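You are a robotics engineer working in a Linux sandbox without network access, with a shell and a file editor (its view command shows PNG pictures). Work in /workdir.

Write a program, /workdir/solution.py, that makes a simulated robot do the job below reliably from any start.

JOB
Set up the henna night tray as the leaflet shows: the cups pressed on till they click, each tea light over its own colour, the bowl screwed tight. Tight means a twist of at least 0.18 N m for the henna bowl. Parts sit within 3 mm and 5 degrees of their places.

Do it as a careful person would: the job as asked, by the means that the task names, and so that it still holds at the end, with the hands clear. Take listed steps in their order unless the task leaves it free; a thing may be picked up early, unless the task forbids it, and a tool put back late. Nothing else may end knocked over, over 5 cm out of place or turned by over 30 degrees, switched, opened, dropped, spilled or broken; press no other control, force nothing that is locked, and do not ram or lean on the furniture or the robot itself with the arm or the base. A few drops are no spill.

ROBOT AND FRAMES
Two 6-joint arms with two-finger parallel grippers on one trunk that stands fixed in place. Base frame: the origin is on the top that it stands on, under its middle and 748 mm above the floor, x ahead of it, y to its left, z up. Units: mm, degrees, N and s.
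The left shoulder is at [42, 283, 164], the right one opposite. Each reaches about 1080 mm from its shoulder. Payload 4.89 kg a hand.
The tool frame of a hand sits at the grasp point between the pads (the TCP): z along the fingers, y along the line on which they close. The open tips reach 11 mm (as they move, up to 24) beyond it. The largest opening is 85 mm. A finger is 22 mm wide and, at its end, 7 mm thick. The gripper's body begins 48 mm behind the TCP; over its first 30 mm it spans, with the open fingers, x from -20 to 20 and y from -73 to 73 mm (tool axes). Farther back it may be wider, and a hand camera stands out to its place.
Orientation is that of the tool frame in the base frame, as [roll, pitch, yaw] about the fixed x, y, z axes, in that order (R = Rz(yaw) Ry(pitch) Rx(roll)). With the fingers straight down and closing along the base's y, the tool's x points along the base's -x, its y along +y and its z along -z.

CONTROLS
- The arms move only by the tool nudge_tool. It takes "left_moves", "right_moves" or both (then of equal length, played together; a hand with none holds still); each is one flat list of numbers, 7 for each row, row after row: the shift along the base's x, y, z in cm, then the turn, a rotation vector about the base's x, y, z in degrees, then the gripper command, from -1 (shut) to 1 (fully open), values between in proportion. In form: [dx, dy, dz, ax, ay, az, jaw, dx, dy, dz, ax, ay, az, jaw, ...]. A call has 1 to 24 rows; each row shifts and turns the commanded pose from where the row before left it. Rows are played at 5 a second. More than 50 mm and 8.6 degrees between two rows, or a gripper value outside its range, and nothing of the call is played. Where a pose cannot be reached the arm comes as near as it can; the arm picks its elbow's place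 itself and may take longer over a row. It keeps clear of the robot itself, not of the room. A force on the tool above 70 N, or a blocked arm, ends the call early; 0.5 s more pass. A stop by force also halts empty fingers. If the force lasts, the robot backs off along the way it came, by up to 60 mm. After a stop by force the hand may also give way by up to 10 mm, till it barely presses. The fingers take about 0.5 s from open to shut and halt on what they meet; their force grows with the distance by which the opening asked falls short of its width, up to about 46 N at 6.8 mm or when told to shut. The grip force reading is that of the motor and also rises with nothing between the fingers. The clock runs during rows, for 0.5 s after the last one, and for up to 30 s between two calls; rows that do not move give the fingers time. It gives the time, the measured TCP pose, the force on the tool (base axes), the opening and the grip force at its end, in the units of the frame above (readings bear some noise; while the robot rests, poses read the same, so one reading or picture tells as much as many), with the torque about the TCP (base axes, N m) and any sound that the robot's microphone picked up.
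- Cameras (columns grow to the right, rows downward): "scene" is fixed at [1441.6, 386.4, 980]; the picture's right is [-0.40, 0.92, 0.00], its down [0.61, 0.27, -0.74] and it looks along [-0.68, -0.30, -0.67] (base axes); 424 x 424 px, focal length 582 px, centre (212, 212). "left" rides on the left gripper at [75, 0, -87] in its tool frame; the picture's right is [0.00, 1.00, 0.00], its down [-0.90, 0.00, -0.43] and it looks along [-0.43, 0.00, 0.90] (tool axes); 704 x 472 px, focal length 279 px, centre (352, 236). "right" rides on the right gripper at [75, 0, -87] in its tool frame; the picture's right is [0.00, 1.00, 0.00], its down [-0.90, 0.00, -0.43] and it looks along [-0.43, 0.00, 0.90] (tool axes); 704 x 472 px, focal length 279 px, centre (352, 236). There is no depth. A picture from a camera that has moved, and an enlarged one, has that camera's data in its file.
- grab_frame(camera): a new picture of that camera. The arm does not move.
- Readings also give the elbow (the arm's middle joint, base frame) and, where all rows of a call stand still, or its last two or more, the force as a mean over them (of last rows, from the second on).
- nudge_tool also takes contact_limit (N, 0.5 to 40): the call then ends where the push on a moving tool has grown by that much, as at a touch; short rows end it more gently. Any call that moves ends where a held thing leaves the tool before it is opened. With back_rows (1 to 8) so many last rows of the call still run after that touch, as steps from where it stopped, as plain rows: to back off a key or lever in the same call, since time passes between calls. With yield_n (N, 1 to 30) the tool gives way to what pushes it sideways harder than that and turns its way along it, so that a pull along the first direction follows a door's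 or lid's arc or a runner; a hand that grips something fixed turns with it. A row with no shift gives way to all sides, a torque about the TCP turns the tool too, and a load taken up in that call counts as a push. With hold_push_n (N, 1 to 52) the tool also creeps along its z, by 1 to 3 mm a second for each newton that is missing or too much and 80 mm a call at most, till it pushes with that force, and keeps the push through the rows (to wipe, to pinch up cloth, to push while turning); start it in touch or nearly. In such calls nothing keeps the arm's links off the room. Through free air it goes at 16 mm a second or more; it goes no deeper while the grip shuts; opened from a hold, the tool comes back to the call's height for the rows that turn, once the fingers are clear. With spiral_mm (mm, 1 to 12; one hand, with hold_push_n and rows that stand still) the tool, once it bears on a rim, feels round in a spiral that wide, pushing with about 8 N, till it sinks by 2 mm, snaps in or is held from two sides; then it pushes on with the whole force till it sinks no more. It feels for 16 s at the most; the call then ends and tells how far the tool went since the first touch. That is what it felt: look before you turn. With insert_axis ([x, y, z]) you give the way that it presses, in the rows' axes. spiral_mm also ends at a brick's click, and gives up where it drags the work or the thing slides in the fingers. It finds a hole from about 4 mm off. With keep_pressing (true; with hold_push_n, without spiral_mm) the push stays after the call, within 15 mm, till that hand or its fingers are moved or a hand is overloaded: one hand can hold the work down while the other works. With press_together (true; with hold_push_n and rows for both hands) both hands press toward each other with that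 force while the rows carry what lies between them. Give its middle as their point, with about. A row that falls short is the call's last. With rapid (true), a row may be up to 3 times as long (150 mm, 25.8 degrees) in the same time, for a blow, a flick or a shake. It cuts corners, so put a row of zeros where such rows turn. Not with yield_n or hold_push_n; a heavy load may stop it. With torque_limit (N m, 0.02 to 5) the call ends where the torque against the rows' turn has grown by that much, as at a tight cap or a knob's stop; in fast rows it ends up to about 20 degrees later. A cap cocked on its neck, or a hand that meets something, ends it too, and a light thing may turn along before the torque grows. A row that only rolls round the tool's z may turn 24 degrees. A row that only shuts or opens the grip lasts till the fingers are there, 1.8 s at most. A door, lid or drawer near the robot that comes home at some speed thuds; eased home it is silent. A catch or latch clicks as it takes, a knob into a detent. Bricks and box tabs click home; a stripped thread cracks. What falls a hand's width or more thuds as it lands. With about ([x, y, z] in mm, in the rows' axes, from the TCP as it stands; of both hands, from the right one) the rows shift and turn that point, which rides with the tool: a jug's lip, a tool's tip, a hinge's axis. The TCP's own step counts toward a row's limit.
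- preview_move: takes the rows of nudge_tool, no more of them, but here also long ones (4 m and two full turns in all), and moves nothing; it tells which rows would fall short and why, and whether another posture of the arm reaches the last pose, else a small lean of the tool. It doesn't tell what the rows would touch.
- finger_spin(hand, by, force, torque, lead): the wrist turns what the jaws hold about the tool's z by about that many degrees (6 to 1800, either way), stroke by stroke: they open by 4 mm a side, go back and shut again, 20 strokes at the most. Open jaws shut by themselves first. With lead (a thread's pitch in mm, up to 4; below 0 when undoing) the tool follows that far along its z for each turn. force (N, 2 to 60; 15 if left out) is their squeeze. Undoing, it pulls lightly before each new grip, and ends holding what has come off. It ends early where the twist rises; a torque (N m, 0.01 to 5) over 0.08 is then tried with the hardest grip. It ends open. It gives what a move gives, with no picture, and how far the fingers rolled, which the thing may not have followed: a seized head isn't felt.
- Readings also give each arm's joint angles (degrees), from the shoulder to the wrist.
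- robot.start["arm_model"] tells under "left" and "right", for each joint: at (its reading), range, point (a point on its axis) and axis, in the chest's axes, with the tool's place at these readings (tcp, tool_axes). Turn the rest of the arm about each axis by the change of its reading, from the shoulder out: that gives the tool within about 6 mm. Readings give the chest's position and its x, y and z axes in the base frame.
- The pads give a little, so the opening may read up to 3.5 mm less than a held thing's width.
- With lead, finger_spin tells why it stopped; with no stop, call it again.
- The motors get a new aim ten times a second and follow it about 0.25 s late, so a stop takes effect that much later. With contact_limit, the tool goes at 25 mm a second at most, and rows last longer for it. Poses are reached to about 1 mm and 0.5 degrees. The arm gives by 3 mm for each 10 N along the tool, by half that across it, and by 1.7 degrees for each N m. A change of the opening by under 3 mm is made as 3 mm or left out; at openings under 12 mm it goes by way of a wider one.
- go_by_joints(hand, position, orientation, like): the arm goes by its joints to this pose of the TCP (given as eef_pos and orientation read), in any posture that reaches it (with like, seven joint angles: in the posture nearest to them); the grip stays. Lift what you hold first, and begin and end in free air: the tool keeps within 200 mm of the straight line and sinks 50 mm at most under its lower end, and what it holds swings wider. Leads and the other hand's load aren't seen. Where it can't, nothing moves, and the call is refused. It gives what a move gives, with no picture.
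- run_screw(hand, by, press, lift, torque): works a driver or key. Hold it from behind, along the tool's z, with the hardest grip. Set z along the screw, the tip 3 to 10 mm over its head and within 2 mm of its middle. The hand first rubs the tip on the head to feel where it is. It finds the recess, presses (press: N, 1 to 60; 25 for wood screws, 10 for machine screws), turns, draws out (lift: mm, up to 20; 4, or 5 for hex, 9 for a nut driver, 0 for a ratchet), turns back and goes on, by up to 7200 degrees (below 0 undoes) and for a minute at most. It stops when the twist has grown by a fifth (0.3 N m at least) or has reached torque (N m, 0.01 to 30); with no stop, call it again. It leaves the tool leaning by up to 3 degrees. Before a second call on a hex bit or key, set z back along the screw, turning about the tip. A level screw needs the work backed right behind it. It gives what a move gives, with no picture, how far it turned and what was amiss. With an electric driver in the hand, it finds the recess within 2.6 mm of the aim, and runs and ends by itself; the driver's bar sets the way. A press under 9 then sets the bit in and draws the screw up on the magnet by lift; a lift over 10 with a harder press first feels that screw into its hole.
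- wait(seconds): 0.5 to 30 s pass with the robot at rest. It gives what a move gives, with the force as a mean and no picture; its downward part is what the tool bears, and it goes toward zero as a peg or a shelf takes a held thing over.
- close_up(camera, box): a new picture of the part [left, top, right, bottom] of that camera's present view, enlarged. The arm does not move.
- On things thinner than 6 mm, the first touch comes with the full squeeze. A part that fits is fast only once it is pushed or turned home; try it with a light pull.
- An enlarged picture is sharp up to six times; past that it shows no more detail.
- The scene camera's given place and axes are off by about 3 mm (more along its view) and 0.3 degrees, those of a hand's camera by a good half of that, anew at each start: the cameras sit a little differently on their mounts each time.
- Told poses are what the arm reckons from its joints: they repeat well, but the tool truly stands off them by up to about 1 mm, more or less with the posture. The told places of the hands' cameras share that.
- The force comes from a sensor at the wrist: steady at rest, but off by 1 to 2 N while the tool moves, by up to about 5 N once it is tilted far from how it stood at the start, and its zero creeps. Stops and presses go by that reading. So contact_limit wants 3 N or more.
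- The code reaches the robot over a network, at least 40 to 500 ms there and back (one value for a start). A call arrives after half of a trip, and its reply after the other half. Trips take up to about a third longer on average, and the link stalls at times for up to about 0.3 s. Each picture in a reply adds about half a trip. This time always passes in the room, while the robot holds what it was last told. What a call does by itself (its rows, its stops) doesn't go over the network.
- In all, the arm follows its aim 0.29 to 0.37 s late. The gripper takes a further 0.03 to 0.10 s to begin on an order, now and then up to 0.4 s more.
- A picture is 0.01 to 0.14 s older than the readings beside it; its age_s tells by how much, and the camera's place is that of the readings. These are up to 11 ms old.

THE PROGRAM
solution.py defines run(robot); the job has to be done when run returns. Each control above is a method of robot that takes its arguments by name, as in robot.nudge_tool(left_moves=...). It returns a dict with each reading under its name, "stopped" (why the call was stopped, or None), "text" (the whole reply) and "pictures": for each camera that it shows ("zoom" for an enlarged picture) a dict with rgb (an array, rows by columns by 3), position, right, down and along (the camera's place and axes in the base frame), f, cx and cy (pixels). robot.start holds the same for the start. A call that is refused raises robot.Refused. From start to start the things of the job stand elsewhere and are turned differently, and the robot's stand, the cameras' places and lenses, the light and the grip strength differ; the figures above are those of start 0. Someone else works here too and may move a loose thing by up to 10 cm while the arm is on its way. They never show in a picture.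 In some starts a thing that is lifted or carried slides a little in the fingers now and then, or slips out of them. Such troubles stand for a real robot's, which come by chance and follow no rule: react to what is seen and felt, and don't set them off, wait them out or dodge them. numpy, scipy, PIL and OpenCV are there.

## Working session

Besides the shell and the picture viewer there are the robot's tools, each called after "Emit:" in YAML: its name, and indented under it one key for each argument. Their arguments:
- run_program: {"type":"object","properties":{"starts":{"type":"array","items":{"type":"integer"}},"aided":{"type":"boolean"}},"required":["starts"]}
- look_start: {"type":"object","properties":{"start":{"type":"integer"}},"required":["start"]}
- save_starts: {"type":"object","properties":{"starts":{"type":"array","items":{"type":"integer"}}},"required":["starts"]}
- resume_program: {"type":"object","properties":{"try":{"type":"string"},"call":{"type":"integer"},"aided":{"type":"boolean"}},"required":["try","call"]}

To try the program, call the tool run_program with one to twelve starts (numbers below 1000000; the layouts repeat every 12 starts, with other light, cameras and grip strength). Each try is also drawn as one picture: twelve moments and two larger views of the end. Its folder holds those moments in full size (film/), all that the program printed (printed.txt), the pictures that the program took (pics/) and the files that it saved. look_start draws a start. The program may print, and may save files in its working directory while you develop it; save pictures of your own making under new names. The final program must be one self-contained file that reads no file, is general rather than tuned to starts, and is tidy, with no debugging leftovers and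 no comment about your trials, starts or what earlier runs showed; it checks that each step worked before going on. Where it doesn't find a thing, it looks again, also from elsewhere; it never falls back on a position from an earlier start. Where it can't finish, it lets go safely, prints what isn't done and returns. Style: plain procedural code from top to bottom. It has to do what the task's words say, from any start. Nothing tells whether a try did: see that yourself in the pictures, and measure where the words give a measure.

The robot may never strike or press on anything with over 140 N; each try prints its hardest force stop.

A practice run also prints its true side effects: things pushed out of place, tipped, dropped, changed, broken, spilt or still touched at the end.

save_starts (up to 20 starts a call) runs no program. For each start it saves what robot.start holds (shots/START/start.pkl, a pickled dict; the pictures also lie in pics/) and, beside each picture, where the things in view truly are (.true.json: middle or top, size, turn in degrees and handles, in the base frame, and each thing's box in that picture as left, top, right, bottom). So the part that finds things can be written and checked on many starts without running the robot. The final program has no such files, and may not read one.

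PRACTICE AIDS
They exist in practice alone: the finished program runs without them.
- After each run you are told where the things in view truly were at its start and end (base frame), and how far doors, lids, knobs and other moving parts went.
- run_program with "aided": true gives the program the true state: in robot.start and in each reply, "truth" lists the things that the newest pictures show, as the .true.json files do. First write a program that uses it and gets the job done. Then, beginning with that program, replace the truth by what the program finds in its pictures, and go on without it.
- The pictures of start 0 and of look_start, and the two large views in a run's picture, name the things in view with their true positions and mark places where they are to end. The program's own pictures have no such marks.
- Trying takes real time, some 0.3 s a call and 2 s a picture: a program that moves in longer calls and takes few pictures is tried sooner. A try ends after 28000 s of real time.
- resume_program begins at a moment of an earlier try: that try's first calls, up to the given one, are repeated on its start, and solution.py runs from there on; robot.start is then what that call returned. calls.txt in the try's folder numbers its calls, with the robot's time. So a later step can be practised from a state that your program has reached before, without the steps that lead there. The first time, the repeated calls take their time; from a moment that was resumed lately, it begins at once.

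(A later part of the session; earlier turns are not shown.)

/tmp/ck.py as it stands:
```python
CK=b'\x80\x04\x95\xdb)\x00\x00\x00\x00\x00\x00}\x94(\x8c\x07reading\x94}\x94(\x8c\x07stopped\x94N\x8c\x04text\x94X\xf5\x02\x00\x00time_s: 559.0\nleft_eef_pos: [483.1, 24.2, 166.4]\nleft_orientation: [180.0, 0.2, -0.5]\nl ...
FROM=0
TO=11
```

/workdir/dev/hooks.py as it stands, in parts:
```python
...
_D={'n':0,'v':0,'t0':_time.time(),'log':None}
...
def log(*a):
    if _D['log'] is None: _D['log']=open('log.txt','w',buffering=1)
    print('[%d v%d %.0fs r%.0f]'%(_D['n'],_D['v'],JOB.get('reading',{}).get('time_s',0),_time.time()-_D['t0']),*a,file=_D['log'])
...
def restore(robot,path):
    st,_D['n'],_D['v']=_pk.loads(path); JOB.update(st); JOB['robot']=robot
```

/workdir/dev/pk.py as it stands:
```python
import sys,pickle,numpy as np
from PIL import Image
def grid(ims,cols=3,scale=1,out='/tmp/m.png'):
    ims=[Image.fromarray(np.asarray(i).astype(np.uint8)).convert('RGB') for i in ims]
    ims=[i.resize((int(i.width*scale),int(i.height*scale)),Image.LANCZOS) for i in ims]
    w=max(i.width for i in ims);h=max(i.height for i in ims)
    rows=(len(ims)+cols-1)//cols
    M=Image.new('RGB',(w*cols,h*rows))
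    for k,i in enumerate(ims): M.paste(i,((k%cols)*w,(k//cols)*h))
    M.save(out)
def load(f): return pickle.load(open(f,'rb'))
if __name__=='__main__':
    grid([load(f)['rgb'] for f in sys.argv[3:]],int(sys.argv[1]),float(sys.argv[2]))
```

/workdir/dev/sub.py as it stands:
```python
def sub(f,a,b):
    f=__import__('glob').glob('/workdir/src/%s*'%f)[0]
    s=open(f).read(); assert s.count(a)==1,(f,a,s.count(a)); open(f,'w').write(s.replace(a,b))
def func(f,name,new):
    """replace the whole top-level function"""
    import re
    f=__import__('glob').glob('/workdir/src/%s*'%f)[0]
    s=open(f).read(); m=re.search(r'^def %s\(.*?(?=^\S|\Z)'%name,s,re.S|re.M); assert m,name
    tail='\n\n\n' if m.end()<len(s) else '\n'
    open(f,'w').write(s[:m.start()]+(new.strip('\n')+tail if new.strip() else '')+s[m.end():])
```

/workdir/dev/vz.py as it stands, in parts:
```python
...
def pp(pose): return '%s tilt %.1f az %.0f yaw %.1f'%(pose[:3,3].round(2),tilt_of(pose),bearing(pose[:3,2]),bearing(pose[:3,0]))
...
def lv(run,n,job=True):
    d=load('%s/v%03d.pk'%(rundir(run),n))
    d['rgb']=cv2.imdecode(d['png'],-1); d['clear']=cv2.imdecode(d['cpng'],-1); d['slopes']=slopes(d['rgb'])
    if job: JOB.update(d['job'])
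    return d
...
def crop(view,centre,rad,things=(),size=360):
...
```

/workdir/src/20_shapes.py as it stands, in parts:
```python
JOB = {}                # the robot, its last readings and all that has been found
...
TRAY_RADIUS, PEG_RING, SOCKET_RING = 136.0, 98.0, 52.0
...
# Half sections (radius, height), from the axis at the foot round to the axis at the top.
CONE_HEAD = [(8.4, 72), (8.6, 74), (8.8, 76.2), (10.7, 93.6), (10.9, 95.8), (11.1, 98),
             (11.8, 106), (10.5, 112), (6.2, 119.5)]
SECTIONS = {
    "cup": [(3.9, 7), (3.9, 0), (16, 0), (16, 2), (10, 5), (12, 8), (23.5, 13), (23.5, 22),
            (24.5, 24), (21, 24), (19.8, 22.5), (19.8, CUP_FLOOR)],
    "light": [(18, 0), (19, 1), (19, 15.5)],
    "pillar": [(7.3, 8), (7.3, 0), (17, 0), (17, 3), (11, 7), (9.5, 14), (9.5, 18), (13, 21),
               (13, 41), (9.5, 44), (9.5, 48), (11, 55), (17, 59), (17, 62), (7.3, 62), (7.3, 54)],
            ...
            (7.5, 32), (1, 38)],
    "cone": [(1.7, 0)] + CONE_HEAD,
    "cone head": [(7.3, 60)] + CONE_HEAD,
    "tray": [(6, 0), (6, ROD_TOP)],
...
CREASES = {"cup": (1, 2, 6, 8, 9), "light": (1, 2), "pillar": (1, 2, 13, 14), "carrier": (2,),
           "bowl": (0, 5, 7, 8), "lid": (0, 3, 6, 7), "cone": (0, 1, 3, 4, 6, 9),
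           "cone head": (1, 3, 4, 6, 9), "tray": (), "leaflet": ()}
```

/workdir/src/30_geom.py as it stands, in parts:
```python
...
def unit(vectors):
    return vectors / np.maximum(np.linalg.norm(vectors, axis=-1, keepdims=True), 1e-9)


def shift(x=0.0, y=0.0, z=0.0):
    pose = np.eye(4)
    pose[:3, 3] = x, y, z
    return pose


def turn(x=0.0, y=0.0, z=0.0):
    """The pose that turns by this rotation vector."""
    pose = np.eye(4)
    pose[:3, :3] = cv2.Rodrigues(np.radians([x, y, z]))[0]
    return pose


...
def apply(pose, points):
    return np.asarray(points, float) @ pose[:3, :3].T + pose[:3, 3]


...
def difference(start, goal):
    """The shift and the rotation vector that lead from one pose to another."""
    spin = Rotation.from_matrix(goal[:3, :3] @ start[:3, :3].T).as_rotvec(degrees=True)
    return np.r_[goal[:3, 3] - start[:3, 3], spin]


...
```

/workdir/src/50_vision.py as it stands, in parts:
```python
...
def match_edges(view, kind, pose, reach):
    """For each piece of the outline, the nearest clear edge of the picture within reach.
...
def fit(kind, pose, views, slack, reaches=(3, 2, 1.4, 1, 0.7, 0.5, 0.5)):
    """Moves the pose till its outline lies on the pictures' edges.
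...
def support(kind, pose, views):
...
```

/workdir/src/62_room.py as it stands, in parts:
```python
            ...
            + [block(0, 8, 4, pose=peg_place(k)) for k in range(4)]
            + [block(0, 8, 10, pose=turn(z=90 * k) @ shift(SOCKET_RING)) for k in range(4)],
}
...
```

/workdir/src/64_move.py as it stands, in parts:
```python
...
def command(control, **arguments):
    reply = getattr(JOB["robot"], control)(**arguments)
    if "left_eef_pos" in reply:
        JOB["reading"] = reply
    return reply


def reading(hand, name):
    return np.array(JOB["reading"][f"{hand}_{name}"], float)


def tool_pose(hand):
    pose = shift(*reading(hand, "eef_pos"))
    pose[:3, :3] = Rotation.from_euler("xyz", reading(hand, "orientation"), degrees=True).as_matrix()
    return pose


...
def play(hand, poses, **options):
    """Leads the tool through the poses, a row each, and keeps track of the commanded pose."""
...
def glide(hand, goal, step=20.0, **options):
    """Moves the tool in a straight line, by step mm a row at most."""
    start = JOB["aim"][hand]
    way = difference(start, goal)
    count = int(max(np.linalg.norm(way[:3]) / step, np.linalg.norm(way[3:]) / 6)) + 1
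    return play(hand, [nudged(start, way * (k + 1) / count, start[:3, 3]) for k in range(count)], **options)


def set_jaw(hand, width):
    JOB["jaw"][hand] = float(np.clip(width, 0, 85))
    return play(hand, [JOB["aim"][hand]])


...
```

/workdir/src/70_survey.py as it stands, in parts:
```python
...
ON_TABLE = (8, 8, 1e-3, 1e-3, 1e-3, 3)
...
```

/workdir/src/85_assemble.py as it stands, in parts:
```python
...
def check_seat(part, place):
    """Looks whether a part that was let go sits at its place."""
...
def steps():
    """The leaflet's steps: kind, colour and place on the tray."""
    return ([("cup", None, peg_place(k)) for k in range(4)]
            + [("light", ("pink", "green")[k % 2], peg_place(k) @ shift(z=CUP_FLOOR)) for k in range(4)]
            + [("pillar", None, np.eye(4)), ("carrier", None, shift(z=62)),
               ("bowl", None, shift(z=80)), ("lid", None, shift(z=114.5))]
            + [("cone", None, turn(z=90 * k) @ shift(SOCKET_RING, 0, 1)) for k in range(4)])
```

```bash
cd /workdir && cat > /tmp/s.py <<'E'
from sub import *
sub('20','''CONE_HEAD = [(8.4, 72), (8.6, 74), (8.8, 76.2), (10.7, 93.6), (10.9, 95.8), (11.1, 98),
             (11.8, 106), (10.5, 112), (6.2, 119.5)]''','''CONE_HEAD = [(9.05, 74), (9.25, 76.6), (9.4, 78.6), (10.95, 96.6), (11.1, 98.6), (11.4, 102),
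             (11.5, 106), (10.8, 113), (7, 120)]''')
sub('20','[(1.7, 0)] + CONE','[(2.3, 0)] + CONE'); sub('20','[(7.3, 60)] + CONE','[(7.7, 60)] + CONE')
sub('20','"cone": (0, 1, 3, 4, 6, 9)','"cone": (0, 1, 2, 3, 4, 5, 6, 9)'); sub('20','"cone head": (1, 3, 4, 6, 9)','"cone head": (1, 2, 3, 4, 5, 6, 9)')
E
./py /tmp/s.py; cat > /tmp/t1.py <<'E'
from vz import *
T={86:(394,247),87:(394,247),91:(395.7,297),92:(395.7,297),97:(397.4,347),98:(397.4,347),102:(399,397),103:(399,397)}
ims=[];S=[];poses={}
def sil(kind,pose,v):
    P,N,g,px,_=match_edges(v,kind,pose,1.0); L=apply(np.linalg.inv(pose),P); n=N@pose[:3,:3]
    for l,nn,gg in zip(L,n,g):
        c=nn[:2]@unit(l[:2])
        if np.isfinite(gg) and min(abs(l[2]-np.array(SECTIONS['cone'])[:,1]))>.05: S.append((round(l[2]),gg/c))
for n,(x,y) in T.items():
    v=lv(13,n)
    pose,b=max((fit('cone head',shift(x+dx,y+dy,JOB['table']+8),[v],ON_TABLE,(1,.7,.5,.5)) for dx in(-1,0,1) for dy in(-1,0,1)),key=lambda r:r[1])
    f,b2=fit('cone head',pose,[v],(2,2,2,2,2,3),(.5,.5,.5))
    print(n,pp(pose),'%.2f'%b,pp(f),'%.2f'%b2); sil('cone head',pose,v); poses[x]=pose
    if n in(86,92,102): ims.append(crop(v,apply(pose,(0,0,100)),22,[('cone head',pose)],450))
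for n,(x,m) in {89:(394,88),95:(395.7,94),100:(397.4,99),105:(399,104)}.items():
    lv(13,m); v=lv(13,n,False); h=v['camera']; grip=np.linalg.inv(tool_pose(h))@poses[x]; v=lv(13,n)
    pose=tool_pose(h)@grip; f,b=fit('cone',pose,[v],(2,2,2,2,2,3),(1,.7,.5,.5)); print(n,support('cone',pose,[v]),b,difference(pose,f)); sil('cone',f,v)
    if n<105: ims.append(crop(v,apply(f,(0,0,12)),12,[('cone',f)],450))
S=np.array(S)
print([(int(z),round(float(np.median(S[abs(S[:,0]-z)<(3 if z<100 else 1.1),1])),2)) for z in [*range(2,100,6),*range(103,121,2)]])
grid(ims,3)
E
./py /tmp/t1.py
```

```text
86 [393.79 247.25   1.05] tilt 0.0 az -141 yaw 0.0 0.96 [393.74 247.3    1.23] tilt 0.1 az -77 yaw 0.0 0.97
87 [393.34 247.89   1.05] tilt 0.0 az -20 yaw 0.0 0.86 [392.99 247.88   1.12] tilt 0.3 az -14 yaw 0.0 0.89
91 [395.49 296.7    1.05] tilt 0.0 az -29 yaw 0.0 0.92 [395.3  296.78   0.73] tilt 0.2 az 7 yaw -0.0 0.92
92 [395.68 297.11   1.05] tilt 0.0 az 11 yaw 0.0 0.90 [395.36 296.98   1.12] tilt 0.2 az 15 yaw -0.0 0.87
97 [396.62 346.64   1.05] tilt 0.0 az 57 yaw 0.0 0.82 [396.62 346.47   1.43] tilt 0.2 az 86 yaw -0.0 0.84
98 [397.16 346.27   1.05] tilt 0.0 az 126 yaw 0.0 0.86 [397.26 346.15   0.99] tilt 0.2 az 151 yaw 0.0 0.82
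102 [398.82 396.29   1.05] tilt 0.0 az 50 yaw -0.0 0.86 [398.79 396.29   1.15] tilt 0.0 az 73 yaw -0.0 0.87
103 [398.82 396.45   1.05] tilt 0.0 az 91 yaw -0.0 0.89 [398.85 396.47   1.  ] tilt 0.0 az 65 yaw -0.0 0.90
89 0.7544642857142858 0.8392857142857143 [ 0.05 -0.02 -0.26  0.17 -0.03  0.  ]
95 0.7601809954751131 0.7935779816513762 [-0.25 -0.31  0.42 -0.3   0.08 -0.03]
100 0.6811594202898551 0.7857142857142857 [-0.19 -0.3  -0.41 -0.22  0.3  -0.04]
105 0.7660550458715596 0.7603686635944701 [ 0.28  0.18  0.23  0.17 -0.11 -0.01]
[(2, -0.24), (8, -0.5), (14, -0.36), (20, -0.43), (26, 0.08), (32, 0.1), (38, -0.02), (44, 0.03), (50, 0.2), (56, -0.31), (62, -0.37), (68, -0.18), (74, 0.01), (80, 0.1), (86, 0.03), (92, 0.15), (98, 0.18), (103, -0.12), (105, -0.17), (107, 0.26), (109, 0.4), (111, 0.36), (113, -0.08), (115, -0.28), (117, -0.21), (119, -0.07)]
```

View /tmp/m.png

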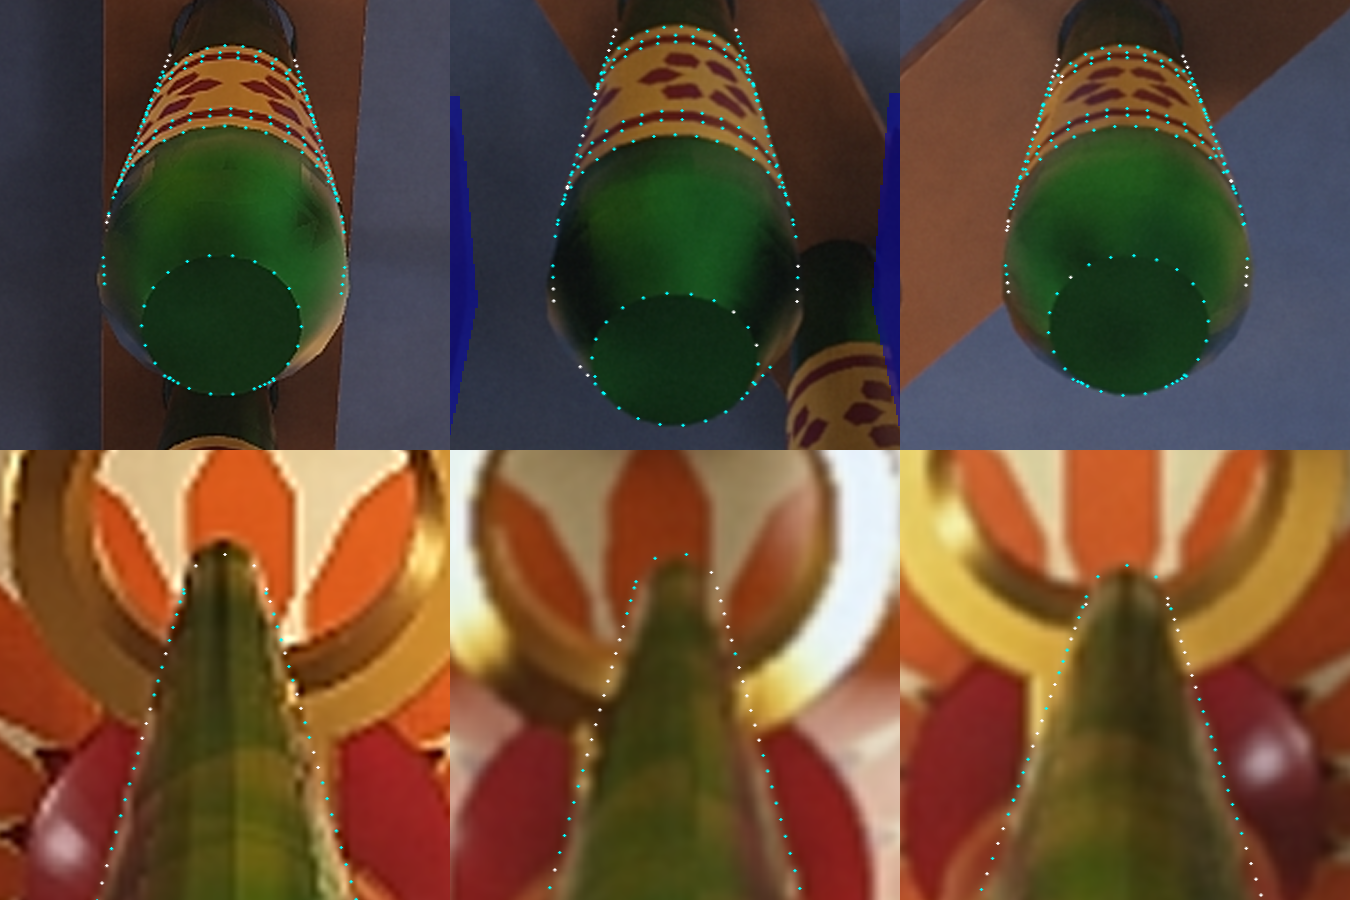

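```bash
cd /workdir && cat > /tmp/s.py <<'E'
from sub import *
sub('20','(11.5, 106), (10.8, 113), (7, 120)]','(11.5, 110.5), (7, 120)]')
sub('20','[(2.3, 0)] + CONE','[(1.8, 0), (4.6, 25)] + CONE')
sub('85','shift(SOCKET_RING, 0, 1)','shift(SOCKET_RING)')
E
./py /tmp/s.py; cat > /tmp/e.py <<'E'
def run(robot):
    restore(robot,CK); _D['n']=265; JOB['reading']=robot.start; h='left'; JOB['aim'][h]=tool_pose(h); JOB['jaw'][h]=0
    part=[p for p in JOB['parts'] if p['kind']=='bowl'][0]
    for k in range(3):
        r=command("finger_spin", hand=h, by=300, force=25, torque=0.25, lead=1)
        log({k:v for k,v in r.items() if not k.startswith(('right','left','chest','text','pict','truth'))})
        JOB['aim'][h]=tool_pose(h); JOB['jaw'][h]=float(reading(h,'width'))
        check_seat(part,shift(z=80))
        if r.get('fingers rolled',360)<290: break
    set_jaw(h,0)
    for k in range(14):
        play(h,[JOB['aim'][h]@turn(z=1.0)]*3)
        if abs(reading(h,'moment')[2])>.45: break
    set_jaw(h,73)
    check_seat(part,shift(z=80))
E
./rs 12 15 11 0 11 /tmp/e.py
```

```text
runs/012_start15 call 262Traceback (most recent call last):
  File "<string>", line 1, in <module>
    import solution
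  File "/workdir/solution.py", line 197, in <module>
    MODELS = {kind: build_model(kind) for kind in SECTIONS}
                    ~~~~~~~~~~~^^^^^^
  File "/workdir/solution.py", line 182, in build_model
    edges = [circle_edge(*section[k]) for k in CREASES[kind]]
                          ~~~~~~~^^^
IndexError: index 9 is out of bounds for axis 0 with size 9
```

Emit:
resume_program:
  try: "013_start15"
  call: 265

```text
start 15: the program crashed; ended at 617 s after 0 calls; force stops 0; side effects: none; picture: runs/014_start15/film.png
truly, at the start (base frame, mm): henna tray middle [484.0, 24.0, 40.0], turned 90.0 degrees; turned pillar middle [479.0, 399.0, 32.0], turned 88.0 degrees; cone carrier middle [545.0, 281.0, 10.0], turned 118.0 degrees; domed lid middle [583.0, -172.0, 20.0], turned -76.0 degrees; bridal henna cone middle [394.0, 247.0, 61.0], turned 88.0 degrees; tea light middle [535.0, -251.0, 9.0], turned -89.0 degrees; bridal henna cone middle [396.0, 297.0, 61.0], turned 88.0 degrees; tea light middle [603.0, -357.0, 9.0], turned 46.0 degrees; bridal henna cone middle [397.0, 347.0, 61.0], turned 88.0 degrees; tea light middle [592.0, -280.0, 9.0], turned -33.0 degrees; bridal henna cone middle [399.0, 397.0, 61.0], turned 88.0 degrees; tea light middle [459.0, -182.0, 9.0], turned 88.0 degrees; henna bowl middle [604.0, 389.0, 21.0], turned -2.0 degrees; candle cup middle [376.0, -335.0, 13.0], turned -2.0 degrees; candle cup middle [364.0, -259.0, 13.0], turned -120.0 degrees; candle cup middle [341.0, -183.0, 13.0], turned 84.0 degrees
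truly, at the end (base frame, mm): henna tray middle [482.0, 26.0, 40.0], turned 89.0 degrees; turned pillar middle [481.0, 26.0, 29.0], turned 36.0 degrees; cone carrier middle [481.0, 27.0, 69.0], turned 89.0 degrees; domed lid middle [583.0, -172.0, 20.0], turned -76.0 degrees; bridal henna cone middle [394.0, 247.0, 61.0], turned 88.0 degrees; tea light middle [550.0, -44.0, 23.0], turned -134.0 degrees; bridal henna cone middle [396.0, 297.0, 61.0], turned 88.0 degrees; tea light middle [412.0, -42.0, 24.0], turned 0.0 degrees; bridal henna cone middle [397.0, 347.0, 61.0], turned 88.0 degrees; tea light middle [412.0, 96.0, 23.0], turned 11.0 degrees; bridal henna cone middle [399.0, 397.0, 61.0], turned 88.0 degrees; tea light middle [551.0, 95.0, 23.0], turned 88.0 degrees; henna bowl middle [482.0, 26.0, 98.0], turned -42.0 degrees; candle cup middle [413.0, 96.0, 11.0], turned 132.0 degrees; candle cup middle [552.0, 95.0, 11.0], turned -136.0 degrees; candle cup middle [550.0, -44.0, 11.0], turned -176.0 degrees
Traceback (most recent call last):
  File "solution.py", line 197, in <module>
    MODELS = {kind: build_model(kind) for kind in SECTIONS}
                    ~~~~~~~~~~~^^^^^^
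  File "solution.py", line 182, in build_model
    edges = [circle_edge(*section[k]) for k in CREASES[kind]]
                          ~~~~~~~^^^
IndexError: index 9 is out of bounds for axis 0 with size 9
```

```bash
cd /workdir && ./lg 14 15 257 376 400
```

```text
awk: fatal: cannot open file `/workdir/runs/014_start15/log.txt' for reading: No such file or directory
```

```bash
cd /workdir && cat > /tmp/s.py <<'E'
from sub import *
sub('20','"cone": (0, 1, 2, 3, 4, 5, 6, 9)','"cone": (0, 2, 3, 4, 5, 6, 7, 9)'); sub('20','"cone head": (1, 2, 3, 4, 5, 6, 9)','"cone head": (1, 2, 3, 4, 5, 6, 8)')
E
./py /tmp/s.py; ./rs 12 15 11 0 11 /tmp/e.py
```

```text
runs/012_start15 call 262
1783 solution.py
```

Emit:
resume_program:
  try: "013_start15"
  call: 265

```text
start 15: the program ran to its end; ended at 651 s after 20 calls; force stops 0; side effects: none; picture: runs/015_start15/film.png
truly, at the start (base frame, mm): henna tray middle [484.0, 24.0, 40.0], turned 90.0 degrees; turned pillar middle [479.0, 399.0, 32.0], turned 88.0 degrees; cone carrier middle [545.0, 281.0, 10.0], turned 118.0 degrees; domed lid middle [583.0, -172.0, 20.0], turned -76.0 degrees; bridal henna cone middle [394.0, 247.0, 61.0], turned 88.0 degrees; tea light middle [535.0, -251.0, 9.0], turned -89.0 degrees; bridal henna cone middle [396.0, 297.0, 61.0], turned 88.0 degrees; tea light middle [603.0, -357.0, 9.0], turned 46.0 degrees; bridal henna cone middle [397.0, 347.0, 61.0], turned 88.0 degrees; tea light middle [592.0, -280.0, 9.0], turned -33.0 degrees; bridal henna cone middle [399.0, 397.0, 61.0], turned 88.0 degrees; tea light middle [459.0, -182.0, 9.0], turned 88.0 degrees; henna bowl middle [604.0, 389.0, 21.0], turned -2.0 degrees; candle cup middle [376.0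, -335.0, 13.0], turned -2.0 degrees; candle cup middle [364.0, -259.0, 13.0], turned -120.0 degrees; candle cup middle [341.0, -183.0, 13.0], turned 84.0 degrees
truly, at the end (base frame, mm): henna tray middle [481.0, 26.0, 40.0], turned 84.0 degrees; turned pillar middle [481.0, 26.0, 29.0], turned 31.0 degrees; cone carrier middle [481.0, 26.0, 69.0], turned 84.0 degrees; domed lid middle [583.0, -172.0, 20.0], turned -76.0 degrees; bridal henna cone middle [394.0, 247.0, 61.0], turned 88.0 degrees; tea light middle [543.0, -50.0, 23.0], turned -139.0 degrees; bridal henna cone middle [396.0, 297.0, 61.0], turned 88.0 degrees; tea light middle [405.0, -36.0, 24.0], turned -5.0 degrees; bridal henna cone middle [397.0, 347.0, 61.0], turned 88.0 degrees; tea light middle [418.0, 102.0, 23.0], turned 5.0 degrees; bridal henna cone middle [399.0, 397.0, 61.0], turned 88.0 degrees; tea light middle [557.0, 88.0, 23.0], turned 83.0 degrees; henna bowl middle [481.0, 26.0, 98.0], turned -74.0 degrees; candle cup middle [419.0, 102.0, 11.0], turned 127.0 degrees; candle cup middle [557.0, 88.0, 11.0], turned -141.0 degrees; candle cup middle [543.0, -50.0, 11.0], turned 179.0 degrees
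```

```bash
cd /workdir && ./lg 15 15 257 376 400
```

```text
[266 v76]    . finger l 0 {by: 300,force: 25,torque: 0.25,lead: 1} [481.2,26.0,122.9] [-180.0,0.4,129.5] F [-0.2,0.8,1.5] Mz 0.0 w 67.2 0.1 [fingers rolled: 18.0,strokes: 2,stopped: the twist at the wrist rose to the torque asked for]
[266 v76] {stopped: the twist at the wrist rose to the torque asked for,time_s: 629.4,fingers rolled: 18.0,strokes: 2}
[267 v77] = measure_tray (v77) -> None borne 0.84 [480.9,26.3,-1.3] t0.0/33 y-90.6
[267 v77] SEAT bowl [ 0.05  0.14 -0.51] 0.10981702398459234 0.8755980861244019
[268 v77]  l 1  [481.2,26.0,123.0] [180.0,0.3,129.5] F [-0.6,0.6,1.9] Mz -0.12 w 54.0 42.1 
[269 v77]  l 3  [481.3,25.9,123.0] [179.9,0.4,128.7] F [0.8,-0.8,0.4] Mz 0.35 w 54.0 41.2 
[270 v77]  l 3  [481.3,25.9,123.0] [179.8,0.4,127.8] F [-0.1,0.3,0.4] Mz 0.43 w 54.0 41.6 
[271 v77]  l 3  [481.2,25.9,123.0] [179.8,0.4,127.1] F [-0.2,0.7,1.4] Mz 0.35 w 54.0 41.0 
[272 v77]  l 3  [481.1,25.9,122.9] [179.7,0.5,125.9] F [-1.1,0.7,1.2] Mz 0.27 w 54.0 41.1 
[273 v77]  l 3  [481.2,26.3,123.0] [179.8,0.5,125.1] F [-1.8,-1.6,-0.2] Mz 0.17 w 53.5 41.3 
[274 v77]  l 3  [481.0,26.3,122.9] [179.8,0.5,123.9] F [-0.9,0.4,0.1] Mz 0.41 w 53.5 41.5 
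[275 v77]  l 3  [480.7,26.3,122.8] [179.9,0.5,123.2] F [0.1,0.0,-0.3] Mz 0.44 w 54.0 40.9 
[276 v77]  l 3  [481.1,26.8,122.7] [180.0,0.5,122.2] F [-4.4,-1.5,2.0] Mz 0.12 w 54.0 41.5 
[277 v77]  l 3  [480.9,26.8,122.7] [-179.9,0.4,121.1] F [-3.2,-0.5,1.9] Mz 0.03 w 54.0 41.3 
[278 v77]  l 3  [481.2,26.3,122.6] [-179.9,0.3,120.1] F [-2.3,0.5,1.1] Mz 0.41 w 54.0 41.5 
[279 v77]  l 3  [481.4,26.6,122.6] [-179.8,0.3,119.2] F [-3.6,-1.0,0.3] Mz 0.14 w 54.0 41.4 
[280 v77]  l 3  [481.2,26.7,122.5] [180.0,0.1,118.2] F [-3.8,-0.4,1.4] Mz 0.25 w 54.0 41.5 
[281 v77]  l 3  [480.9,26.8,122.5] [179.9,0.1,116.9] F [0.6,0.3,0.7] Mz 0.26 w 54.0 41.3 
[282 v77]  l 3  [481.3,26.0,122.5] [180.0,0.2,115.9] F [-0.1,-0.2,0.9] Mz 0.31 w 54.0 41.1 
[283 v77]  l 1  [481.1,25.9,123.4] [-180.0,0.2,115.4] F [-0.6,-0.5,0.9] Mz 0.01 w 73.2 0.2 
[285 v79] = spot_tray (v79,[480.91,26.26,-1.32],280) -> ([482.9,22.3,-1.3] t0.0/0 y-96.6,0.49) borne 0.08 
[285 v79] = fit_tray (v79,[482.9,22.3,-1.3] t0.0/0 y-96.6) -> ([481.0,25.7,-1.2] t0.0/-15 y-95.9,0.88)  
[285 v79] = measure_tray (v78) -> None  [481.0,25.7,-1.2] t0.0/-15 y-95.9
[285 v79] SEAT bowl [ 0.04  0.12 -0.6 ] 0.07637479566357656 0.8591549295774648
```

```bash
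cd /workdir && cat > /tmp/e.py <<'E'
def run(robot):
    restore(robot,CK); _D['n']=265; JOB['reading']=robot.start; h='left'; JOB['aim'][h]=tool_pose(h); JOB['jaw'][h]=0
    part=[p for p in JOB['parts'] if p['kind']=='bowl'][0]
    set_jaw(h,0)
    glide(h,shift(z=-3)@JOB['aim'][h],1.5)
    for k in range(36):
        r=play(h,[JOB['aim'][h]@turn(z=2.0)]); m=[reading(h,'moment')[2]]; s=r.get('heard')
        for j in range(3): s=s or command('wait',seconds=0.5).get('heard'); m.append(reading(h,'moment')[2])
        log('M',reading(h,'orientation')[2],np.array(m),reading(h,'contact_force'),s)
        if s or np.mean(m)>1.3: break
    glide(h,shift(z=3)@JOB['aim'][h],1.5)
    set_jaw(h,73)
    check_seat(part,shift(z=80))
E
./rs 12 15 11 0 11 /tmp/e.py
```

```text
runs/012_start15 call 262
1781 solution.py
```

Emit:
resume_program:
  try: "013_start15"
  call: 265

```text
start 15: the program ran to its end; ended at 774 s after 150 calls; force stops 0; side effects: none; picture: runs/016_start15/film.png
truly, at the start (base frame, mm): henna tray middle [484.0, 24.0, 40.0], turned 90.0 degrees; turned pillar middle [479.0, 399.0, 32.0], turned 88.0 degrees; cone carrier middle [545.0, 281.0, 10.0], turned 118.0 degrees; domed lid middle [583.0, -172.0, 20.0], turned -76.0 degrees; bridal henna cone middle [394.0, 247.0, 61.0], turned 88.0 degrees; tea light middle [535.0, -251.0, 9.0], turned -89.0 degrees; bridal henna cone middle [396.0, 297.0, 61.0], turned 88.0 degrees; tea light middle [603.0, -357.0, 9.0], turned 46.0 degrees; bridal henna cone middle [397.0, 347.0, 61.0], turned 88.0 degrees; tea light middle [592.0, -280.0, 9.0], turned -33.0 degrees; bridal henna cone middle [399.0, 397.0, 61.0], turned 88.0 degrees; tea light middle [459.0, -182.0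, 9.0], turned 88.0 degrees; henna bowl middle [604.0, 389.0, 21.0], turned -2.0 degrees; candle cup middle [376.0, -335.0, 13.0], turned -2.0 degrees; candle cup middle [364.0, -259.0, 13.0], turned -120.0 degrees; candle cup middle [341.0, -183.0, 13.0], turned 84.0 degrees
truly, at the end (base frame, mm): henna tray middle [482.0, 26.0, 40.0], turned 52.0 degrees; turned pillar middle [482.0, 26.0, 29.0], turned -2.0 degrees; cone carrier middle [482.0, 26.0, 69.0], turned 51.0 degrees; domed lid middle [583.0, -172.0, 20.0], turned -76.0 degrees; bridal henna cone middle [394.0, 247.0, 61.0], turned 88.0 degrees; tea light middle [493.0, -71.0, 23.0], turned -172.0 degrees; bridal henna cone middle [396.0, 297.0, 61.0], turned 88.0 degrees; tea light middle [385.0, 15.0, 24.0], turned -38.0 degrees; bridal henna cone middle [397.0, 347.0, 61.0], turned 88.0 degrees; tea light middle [470.0, 124.0, 23.0], turned -27.0 degrees; bridal henna cone middle [399.0, 397.0, 61.0], turned 88.0 degrees; tea light middle [580.0, 37.0, 23.0], turned 50.0 degrees; henna bowl middle [482.0, 26.0, 98.0], turned -112.0 degrees; candle cup middle [471.0, 123.0, 11.0], turned 94.0 degrees; candle cup middle [580.0, 37.0, 11.0], turned -174.0 degrees; candle cup middle [493.0, -72.0, 11.0], turned 146.0 degrees
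```

```bash
cd /workdir && ./lg 16 15 257 576 200 | grep -E " M |tray|SEAT" | sed 's/^\[[^]]*\]//'
```

```text
 M 148.3 [-0.01  0.06 -0.05 -0.07] [-1.4  0.4  6.9] None
 M 146.3 [ 0.08 -0.08 -0.06  0.08] [-1.8  1.   7.5] None
 M 144.2 [-0.07  0.07  0.09 -0.09] [-2.8 -0.4  6.7] None
 M 142.4 [ 0.08  0.08  0.09 -0.08] [-3.3  1.   9. ] None
 M 140.3 [-0.04  0.04 -0.11 -0.13] [-1.8 -0.3  6.3] None
 M 138.3 [ 0.15  0.1  -0.01  0.02] [-2.2 -0.5  6.1] None
 M 136.4 [ 0.19  0.13 -0.15 -0.15] [-2.7 -0.3  7.1] None
 M 134.4 [ 0.16  0.09  0.17 -0.14] [-1.9 -0.8  5.5] None
 M 132.4 [0.1  0.14 0.22 0.23] [-1.1  1.2  5.4] None
 M 130.5 [0.28 0.28 0.3  0.14] [-0.2  0.1  4.5] None
 M 128.6 [ 0.29 -0.07  0.1   0.15] [-1.3  0.9  7.6] None
 M 126.8 [ 0.4  -0.17  0.1  -0.19] [-2.2  0.9  5.4] None
 M 124.7 [ 0.36  0.16 -0.06  0.2 ] [0.  0.8 3.9] None
 M 122.5 [ 0.41 -0.01 -0.1  -0.06] [-2.6  0.3  6.3] None
 M 120.8 [ 0.5   0.32  0.42 -0.08] [-3.9 -0.8  2.3] None
 M 118.6 [ 0.59 -0.04 -0.03  0.27] [ 1.2 -1.8  0.8] None
 M 116.8 [ 0.6   0.46 -0.05  0.33] [ 1.4 -1.8  1.6] None
 M 114.5 [ 0.45  0.33 -0.22 -0.11] [-1.9 -1.7  2.3] None
 M 112.6 [ 0.3   0.17 -0.13 -0.15] [-4.1 -0.7  2.8] None
 M 110.4 [0.5  0.26 0.29 0.17] [ 0.6 -2.1  0.8] None
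 M 108.6 [ 0.49  0.01 -0.06  0.03] [-4.3  0.1  1.5] None
 M 106.7 [0.5  0.04 0.12 0.2 ] [-3.5 -0.3  0.4] None
 M 104.6 [0.57 0.34 0.13 0.26] [ 0.7 -1.9 -0.4] None
 M 102.7 [0.59 0.42 0.25 0.16] [-2.6 -0.4  1.1] None
 M 100.4 [0.48 0.06 0.03 0.18] [-2.3 -0.8  0.5] None
 M 98.4 [ 0.5   0.08 -0.11  0.12] [ 0.4 -0.7  0.4] None
 M 96.5 [ 0.35 -0.02  0.23  0.05] [-4.   0.1  0.6] None
 M 94.5 [ 0.45  0.25  0.01 -0.12] [-3.4  0.6  4.6] None
 M 92.5 [0.68 0.1  0.15 0.01] [-4.3  0.2  1.8] None
 M 90.6 [ 0.27  0.14 -0.03  0.18] [-2.2  1.4  0.6] None
 M 88.4 [ 0.46 -0.07  0.07 -0.13] [-3.2  0.9  4.2] None
 M 86.5 [0.34 0.23 0.12 0.03] [-1.1 -0.5  0.6] None
 M 84.6 [0.26 0.06 0.13 0.06] [ 1.8 -1.1 -0.2] None
 M 82.6 [ 0.31  0.1   0.09 -0.05] [-3.7  1.2  2.3] None
 M 80.4 [0.36 0.16 0.01 0.1 ] [-1.9  0.4  0.9] None
 M 78.5 [0.18 0.07 0.02 0.13] [-0.7 -0.3  0.8] None
 = spot_tray (v78,[482.66,24.39,-1.15],280) -> ([478.7,23.4,-1.2] t0.0/0 y-129.6,0.48) borne 0.19 
 = fit_tray (v78,[478.7,23.4,-1.2] t0.0/0 y-129.6) -> ([481.8,25.5,-1.3] t0.0/-22 y-128.6,0.75)  
 = measure_tray (v77) -> None  [481.8,25.5,-1.3] t0.0/-22 y-128.6
 SEAT bowl [-0.08  0.05 -0.42] 0.07161646079475156 0.8709677419354839
```

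```bash
cd /workdir && cat > /tmp/e.py <<'E'
def run(robot):
    restore(robot,CK); _D['n']=257; JOB['reading']=robot.start; h='left'; JOB['aim'][h]=tool_pose(h); JOB['jaw'][h]=0
    part=[p for p in JOB['parts'] if p['kind']=='bowl'][0]
    for k in range(2): play(h,[shift(z=-1)@JOB['aim'][h]]*2)
    for k in range(8):
        play(h,[JOB['aim'][h]@turn(z=8.*j) for j in (1,2,3)])
        if reading(h,'contact_force')[2]<3.5: play(h,[shift(z=-1.2)@JOB['aim'][h]]*2)
    for k in range(3): play(h,[shift(z=1)@JOB['aim'][h]]*2)
    set_jaw(h,73)
    check_seat(part,shift(z=83))
E
./rs 12 15 11 0 11 /tmp/e.py; ./py - <<'E'
import pickle
s=pickle.load(open('/workdir/shots/15/start.pkl','rb'))
for h in('left','right'): print([j['range'] for j in s['arm_model'][h]['joints']] if 'joints' in s['arm_model'][h] else s['arm_model'][h])
E
```

```text
runs/012_start15 call 262
1778 solution.py
{'at': [7.62, -1.62, 0.0, 99.37, 97.73, 89.96, 7.61], 'range': [[-170.0, 170.0], [-95.0, 112.0], [0.0, 0.0], [2.0, 164.0], [-66.0, 273.0], [-170.0, 170.0], [-175.0, 175.0]], 'point': [[60.0, 420.0, 0.0], [41.7, 283.2, 0.0], [41.7, 283.2, 0.0], [47.2, 414.7, 424.9], [432.1, 363.1, 372.0], [415.3, 237.3, 372.0], [514.4, 223.9, 272.0]], 'axis': [[0.0, 0.0, -1.0], [0.1326, 0.9912, 0.0], [0.0, 0.0, 0.0], [0.1326, 0.9912, 0.0], [-0.1326, -0.9912, 0.0], [0.9912, -0.1326, -0.0004], [0.0005, 0.0006, 1.0]], 'slides': [False, False, False, False, False, False, False], 'tcp': [514.3, 223.9, 129.9], 'tool_axes': [[-1.0, 0.0001, 0.0005], [0.0001, 1.0, -0.0006], [-0.0005, -0.0006, -1.0]]}
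{'at': [9.35, -0.37, 0.0, 91.39, 91.04, 90.0, 9.36], 'range': [[-170.0, 170.0], [-95.0, 112.0], [0.0, 0.0], [2.0, 164.0], [-66.0, 273.0], [-170.0, 170.0], [-175.0, 175.0]], 'point': [[60.0, -420.0, 0.0], [37.6, -283.8, 0.0], [37.6, -283.8, 0.0], [56.1, -413.5, 425.0], [442.8, -349.9, 418.1], [422.2, -224.5, 418.1], [520.9, -208.3, 318.2]], 'axis': [[0.0, 0.0, 1.0], [-0.1625, 0.9867, 0.0], [0.0, 0.0, 0.0], [-0.1625, 0.9867, 0.0], [0.1625, -0.9867, 0.0], [-0.9867, -0.1625, -0.0006], [0.0005, 0.0002, -1.0]], 'slides': [False, False, False, False, False, False, False], 'tcp': [521.0, -208.3, 176.1], 'tool_axes': [[-1.0, 0.0002, -0.0005], [0.0002, 1.0, 0.0002], [0.0005, 0.0002, -1.0]]}
```

Emit:
resume_program:
  try: "012_start15"
  call: 257

```text
start 15: the program ran to its end; ended at 509 s after 15 calls; force stops 0; side effects: none; picture: runs/017_start15/film.png
truly, at the start (base frame, mm): henna tray middle [484.0, 24.0, 40.0], turned 90.0 degrees; turned pillar middle [479.0, 399.0, 32.0], turned 88.0 degrees; cone carrier middle [545.0, 281.0, 10.0], turned 118.0 degrees; domed lid middle [583.0, -172.0, 20.0], turned -76.0 degrees; bridal henna cone middle [394.0, 247.0, 61.0], turned 88.0 degrees; tea light middle [535.0, -251.0, 9.0], turned -89.0 degrees; bridal henna cone middle [396.0, 297.0, 61.0], turned 88.0 degrees; tea light middle [603.0, -357.0, 9.0], turned 46.0 degrees; bridal henna cone middle [397.0, 347.0, 61.0], turned 88.0 degrees; tea light middle [592.0, -280.0, 9.0], turned -33.0 degrees; bridal henna cone middle [399.0, 397.0, 61.0], turned 88.0 degrees; tea light middle [459.0, -182.0, 9.0], turned 88.0 degrees; henna bowl middle [604.0, 389.0, 21.0], turned -2.0 degrees; candle cup middle [376.0, -335.0, 13.0],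 turned -2.0 degrees; candle cup middle [364.0, -259.0, 13.0], turned -120.0 degrees; candle cup middle [341.0, -183.0, 13.0], turned 84.0 degrees
truly, at the end (base frame, mm): henna tray middle [483.0, 24.0, 40.0], turned 89.0 degrees; turned pillar middle [483.0, 24.0, 29.0], turned 36.0 degrees; cone carrier middle [483.0, 24.0, 69.0], turned 89.0 degrees; domed lid middle [583.0, -172.0, 20.0], turned -76.0 degrees; bridal henna cone middle [394.0, 247.0, 61.0], turned 88.0 degrees; tea light middle [551.0, -46.0, 23.0], turned -134.0 degrees; bridal henna cone middle [396.0, 297.0, 61.0], turned 88.0 degrees; tea light middle [413.0, -44.0, 24.0], turned 0.0 degrees; bridal henna cone middle [397.0, 347.0, 61.0], turned 88.0 degrees; tea light middle [414.0, 94.0, 23.0], turned 11.0 degrees; bridal henna cone middle [399.0, 397.0, 61.0], turned 88.0 degrees; tea light middle [553.0, 93.0, 23.0], turned 88.0 degrees; henna bowl middle [483.0, 24.0, 102.0], turned 140.0 degrees; candle cup middle [414.0, 94.0, 11.0], turned 132.0 degrees; candle cup middle [553.0, 93.0, 11.0], turned -136.0 degrees; candle cup middle [552.0, -46.0, 11.0], turned -176.0 degrees
```

```bash
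cd /workdir && ./lg 17 15 257 576 200
```

```text
[258 v76]  l 2  [483.5,25.2,126.6] [-179.6,0.4,149.4] F [-1.3,-0.2,4.1] Mz 0.0 w 54.5 41.0 
[259 v76]  l 2  [483.5,25.2,126.6] [-179.5,0.4,149.4] F [-1.8,0.5,6.3] Mz -0.03 w 54.5 41.2 
[260 v76]  l 3  [483.5,25.2,126.5] [-179.5,0.5,125.7] F [-0.7,0.3,5.7] Mz 0.02 w 54.5 42.1 
[261 v76]  l 3  [483.6,25.3,126.4] [-179.7,0.8,101.8] F [-2.1,0.0,6.3] Mz 0.03 w 54.5 41.0 
[262 v76]  l 3  [483.6,25.3,126.2] [-180.0,0.8,77.7] F [1.9,1.6,5.8] Mz 0.03 w 54.5 40.8 
[263 v76]  l 3  [483.7,25.2,126.2] [-180.0,0.6,53.6] F [1.7,1.8,5.5] Mz 0.03 w 54.5 41.5 
[264 v76]  l 3  [483.8,25.1,126.1] [180.0,0.5,29.7] F [0.6,1.2,5.3] Mz 0.02 w 54.5 41.2 
[265 v76]  l 3  [483.8,25.1,125.8] [180.0,0.2,5.8] F [1.3,1.5,5.3] Mz 0.03 w 54.5 41.0 
[266 v76]  l 3  [483.8,25.0,125.8] [180.0,0.2,-18.4] F [0.8,0.6,5.6] Mz 0.03 w 54.5 41.0 
[267 v76]  l 3  [483.7,24.9,125.7] [-179.9,0.0,-24.8] F [0.5,6.6,6.6] Mz 0.03 w 54.5 41.1 [left hand out of reach,approached as far as the arm can: row 2 (row 2: joint 6 at its end (1 is at the should
[268 v76]  l 2  [483.4,24.2,125.6] [-179.9,-0.1,-24.9] F [1.9,5.2,3.2] Mz 0.0 w 54.5 41.2 
[269 v76]  l 2  [483.3,24.1,125.6] [-179.9,-0.1,-24.9] F [4.1,2.7,0.5] Mz -0.01 w 54.5 40.7 
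[270 v76]  l 2  [482.9,23.9,125.6] [-179.9,-0.1,-24.9] F [3.5,1.7,-2.1] Mz -0.01 w 54.5 41.6 
[271 v76]  l 1  [482.9,23.9,125.6] [-179.9,-0.1,-24.9] F [-0.3,-0.2,0.7] Mz 0.0 w 73.7 0.1 
[272 v77] = measure_tray (v77) -> None borne 0.83 [482.7,23.9,-1.1] t0.0/33 y-90.7
[272 v77] SEAT bowl [-0.11  0.13  0.02] 0.1656450784731896 0.8504672897196262
```

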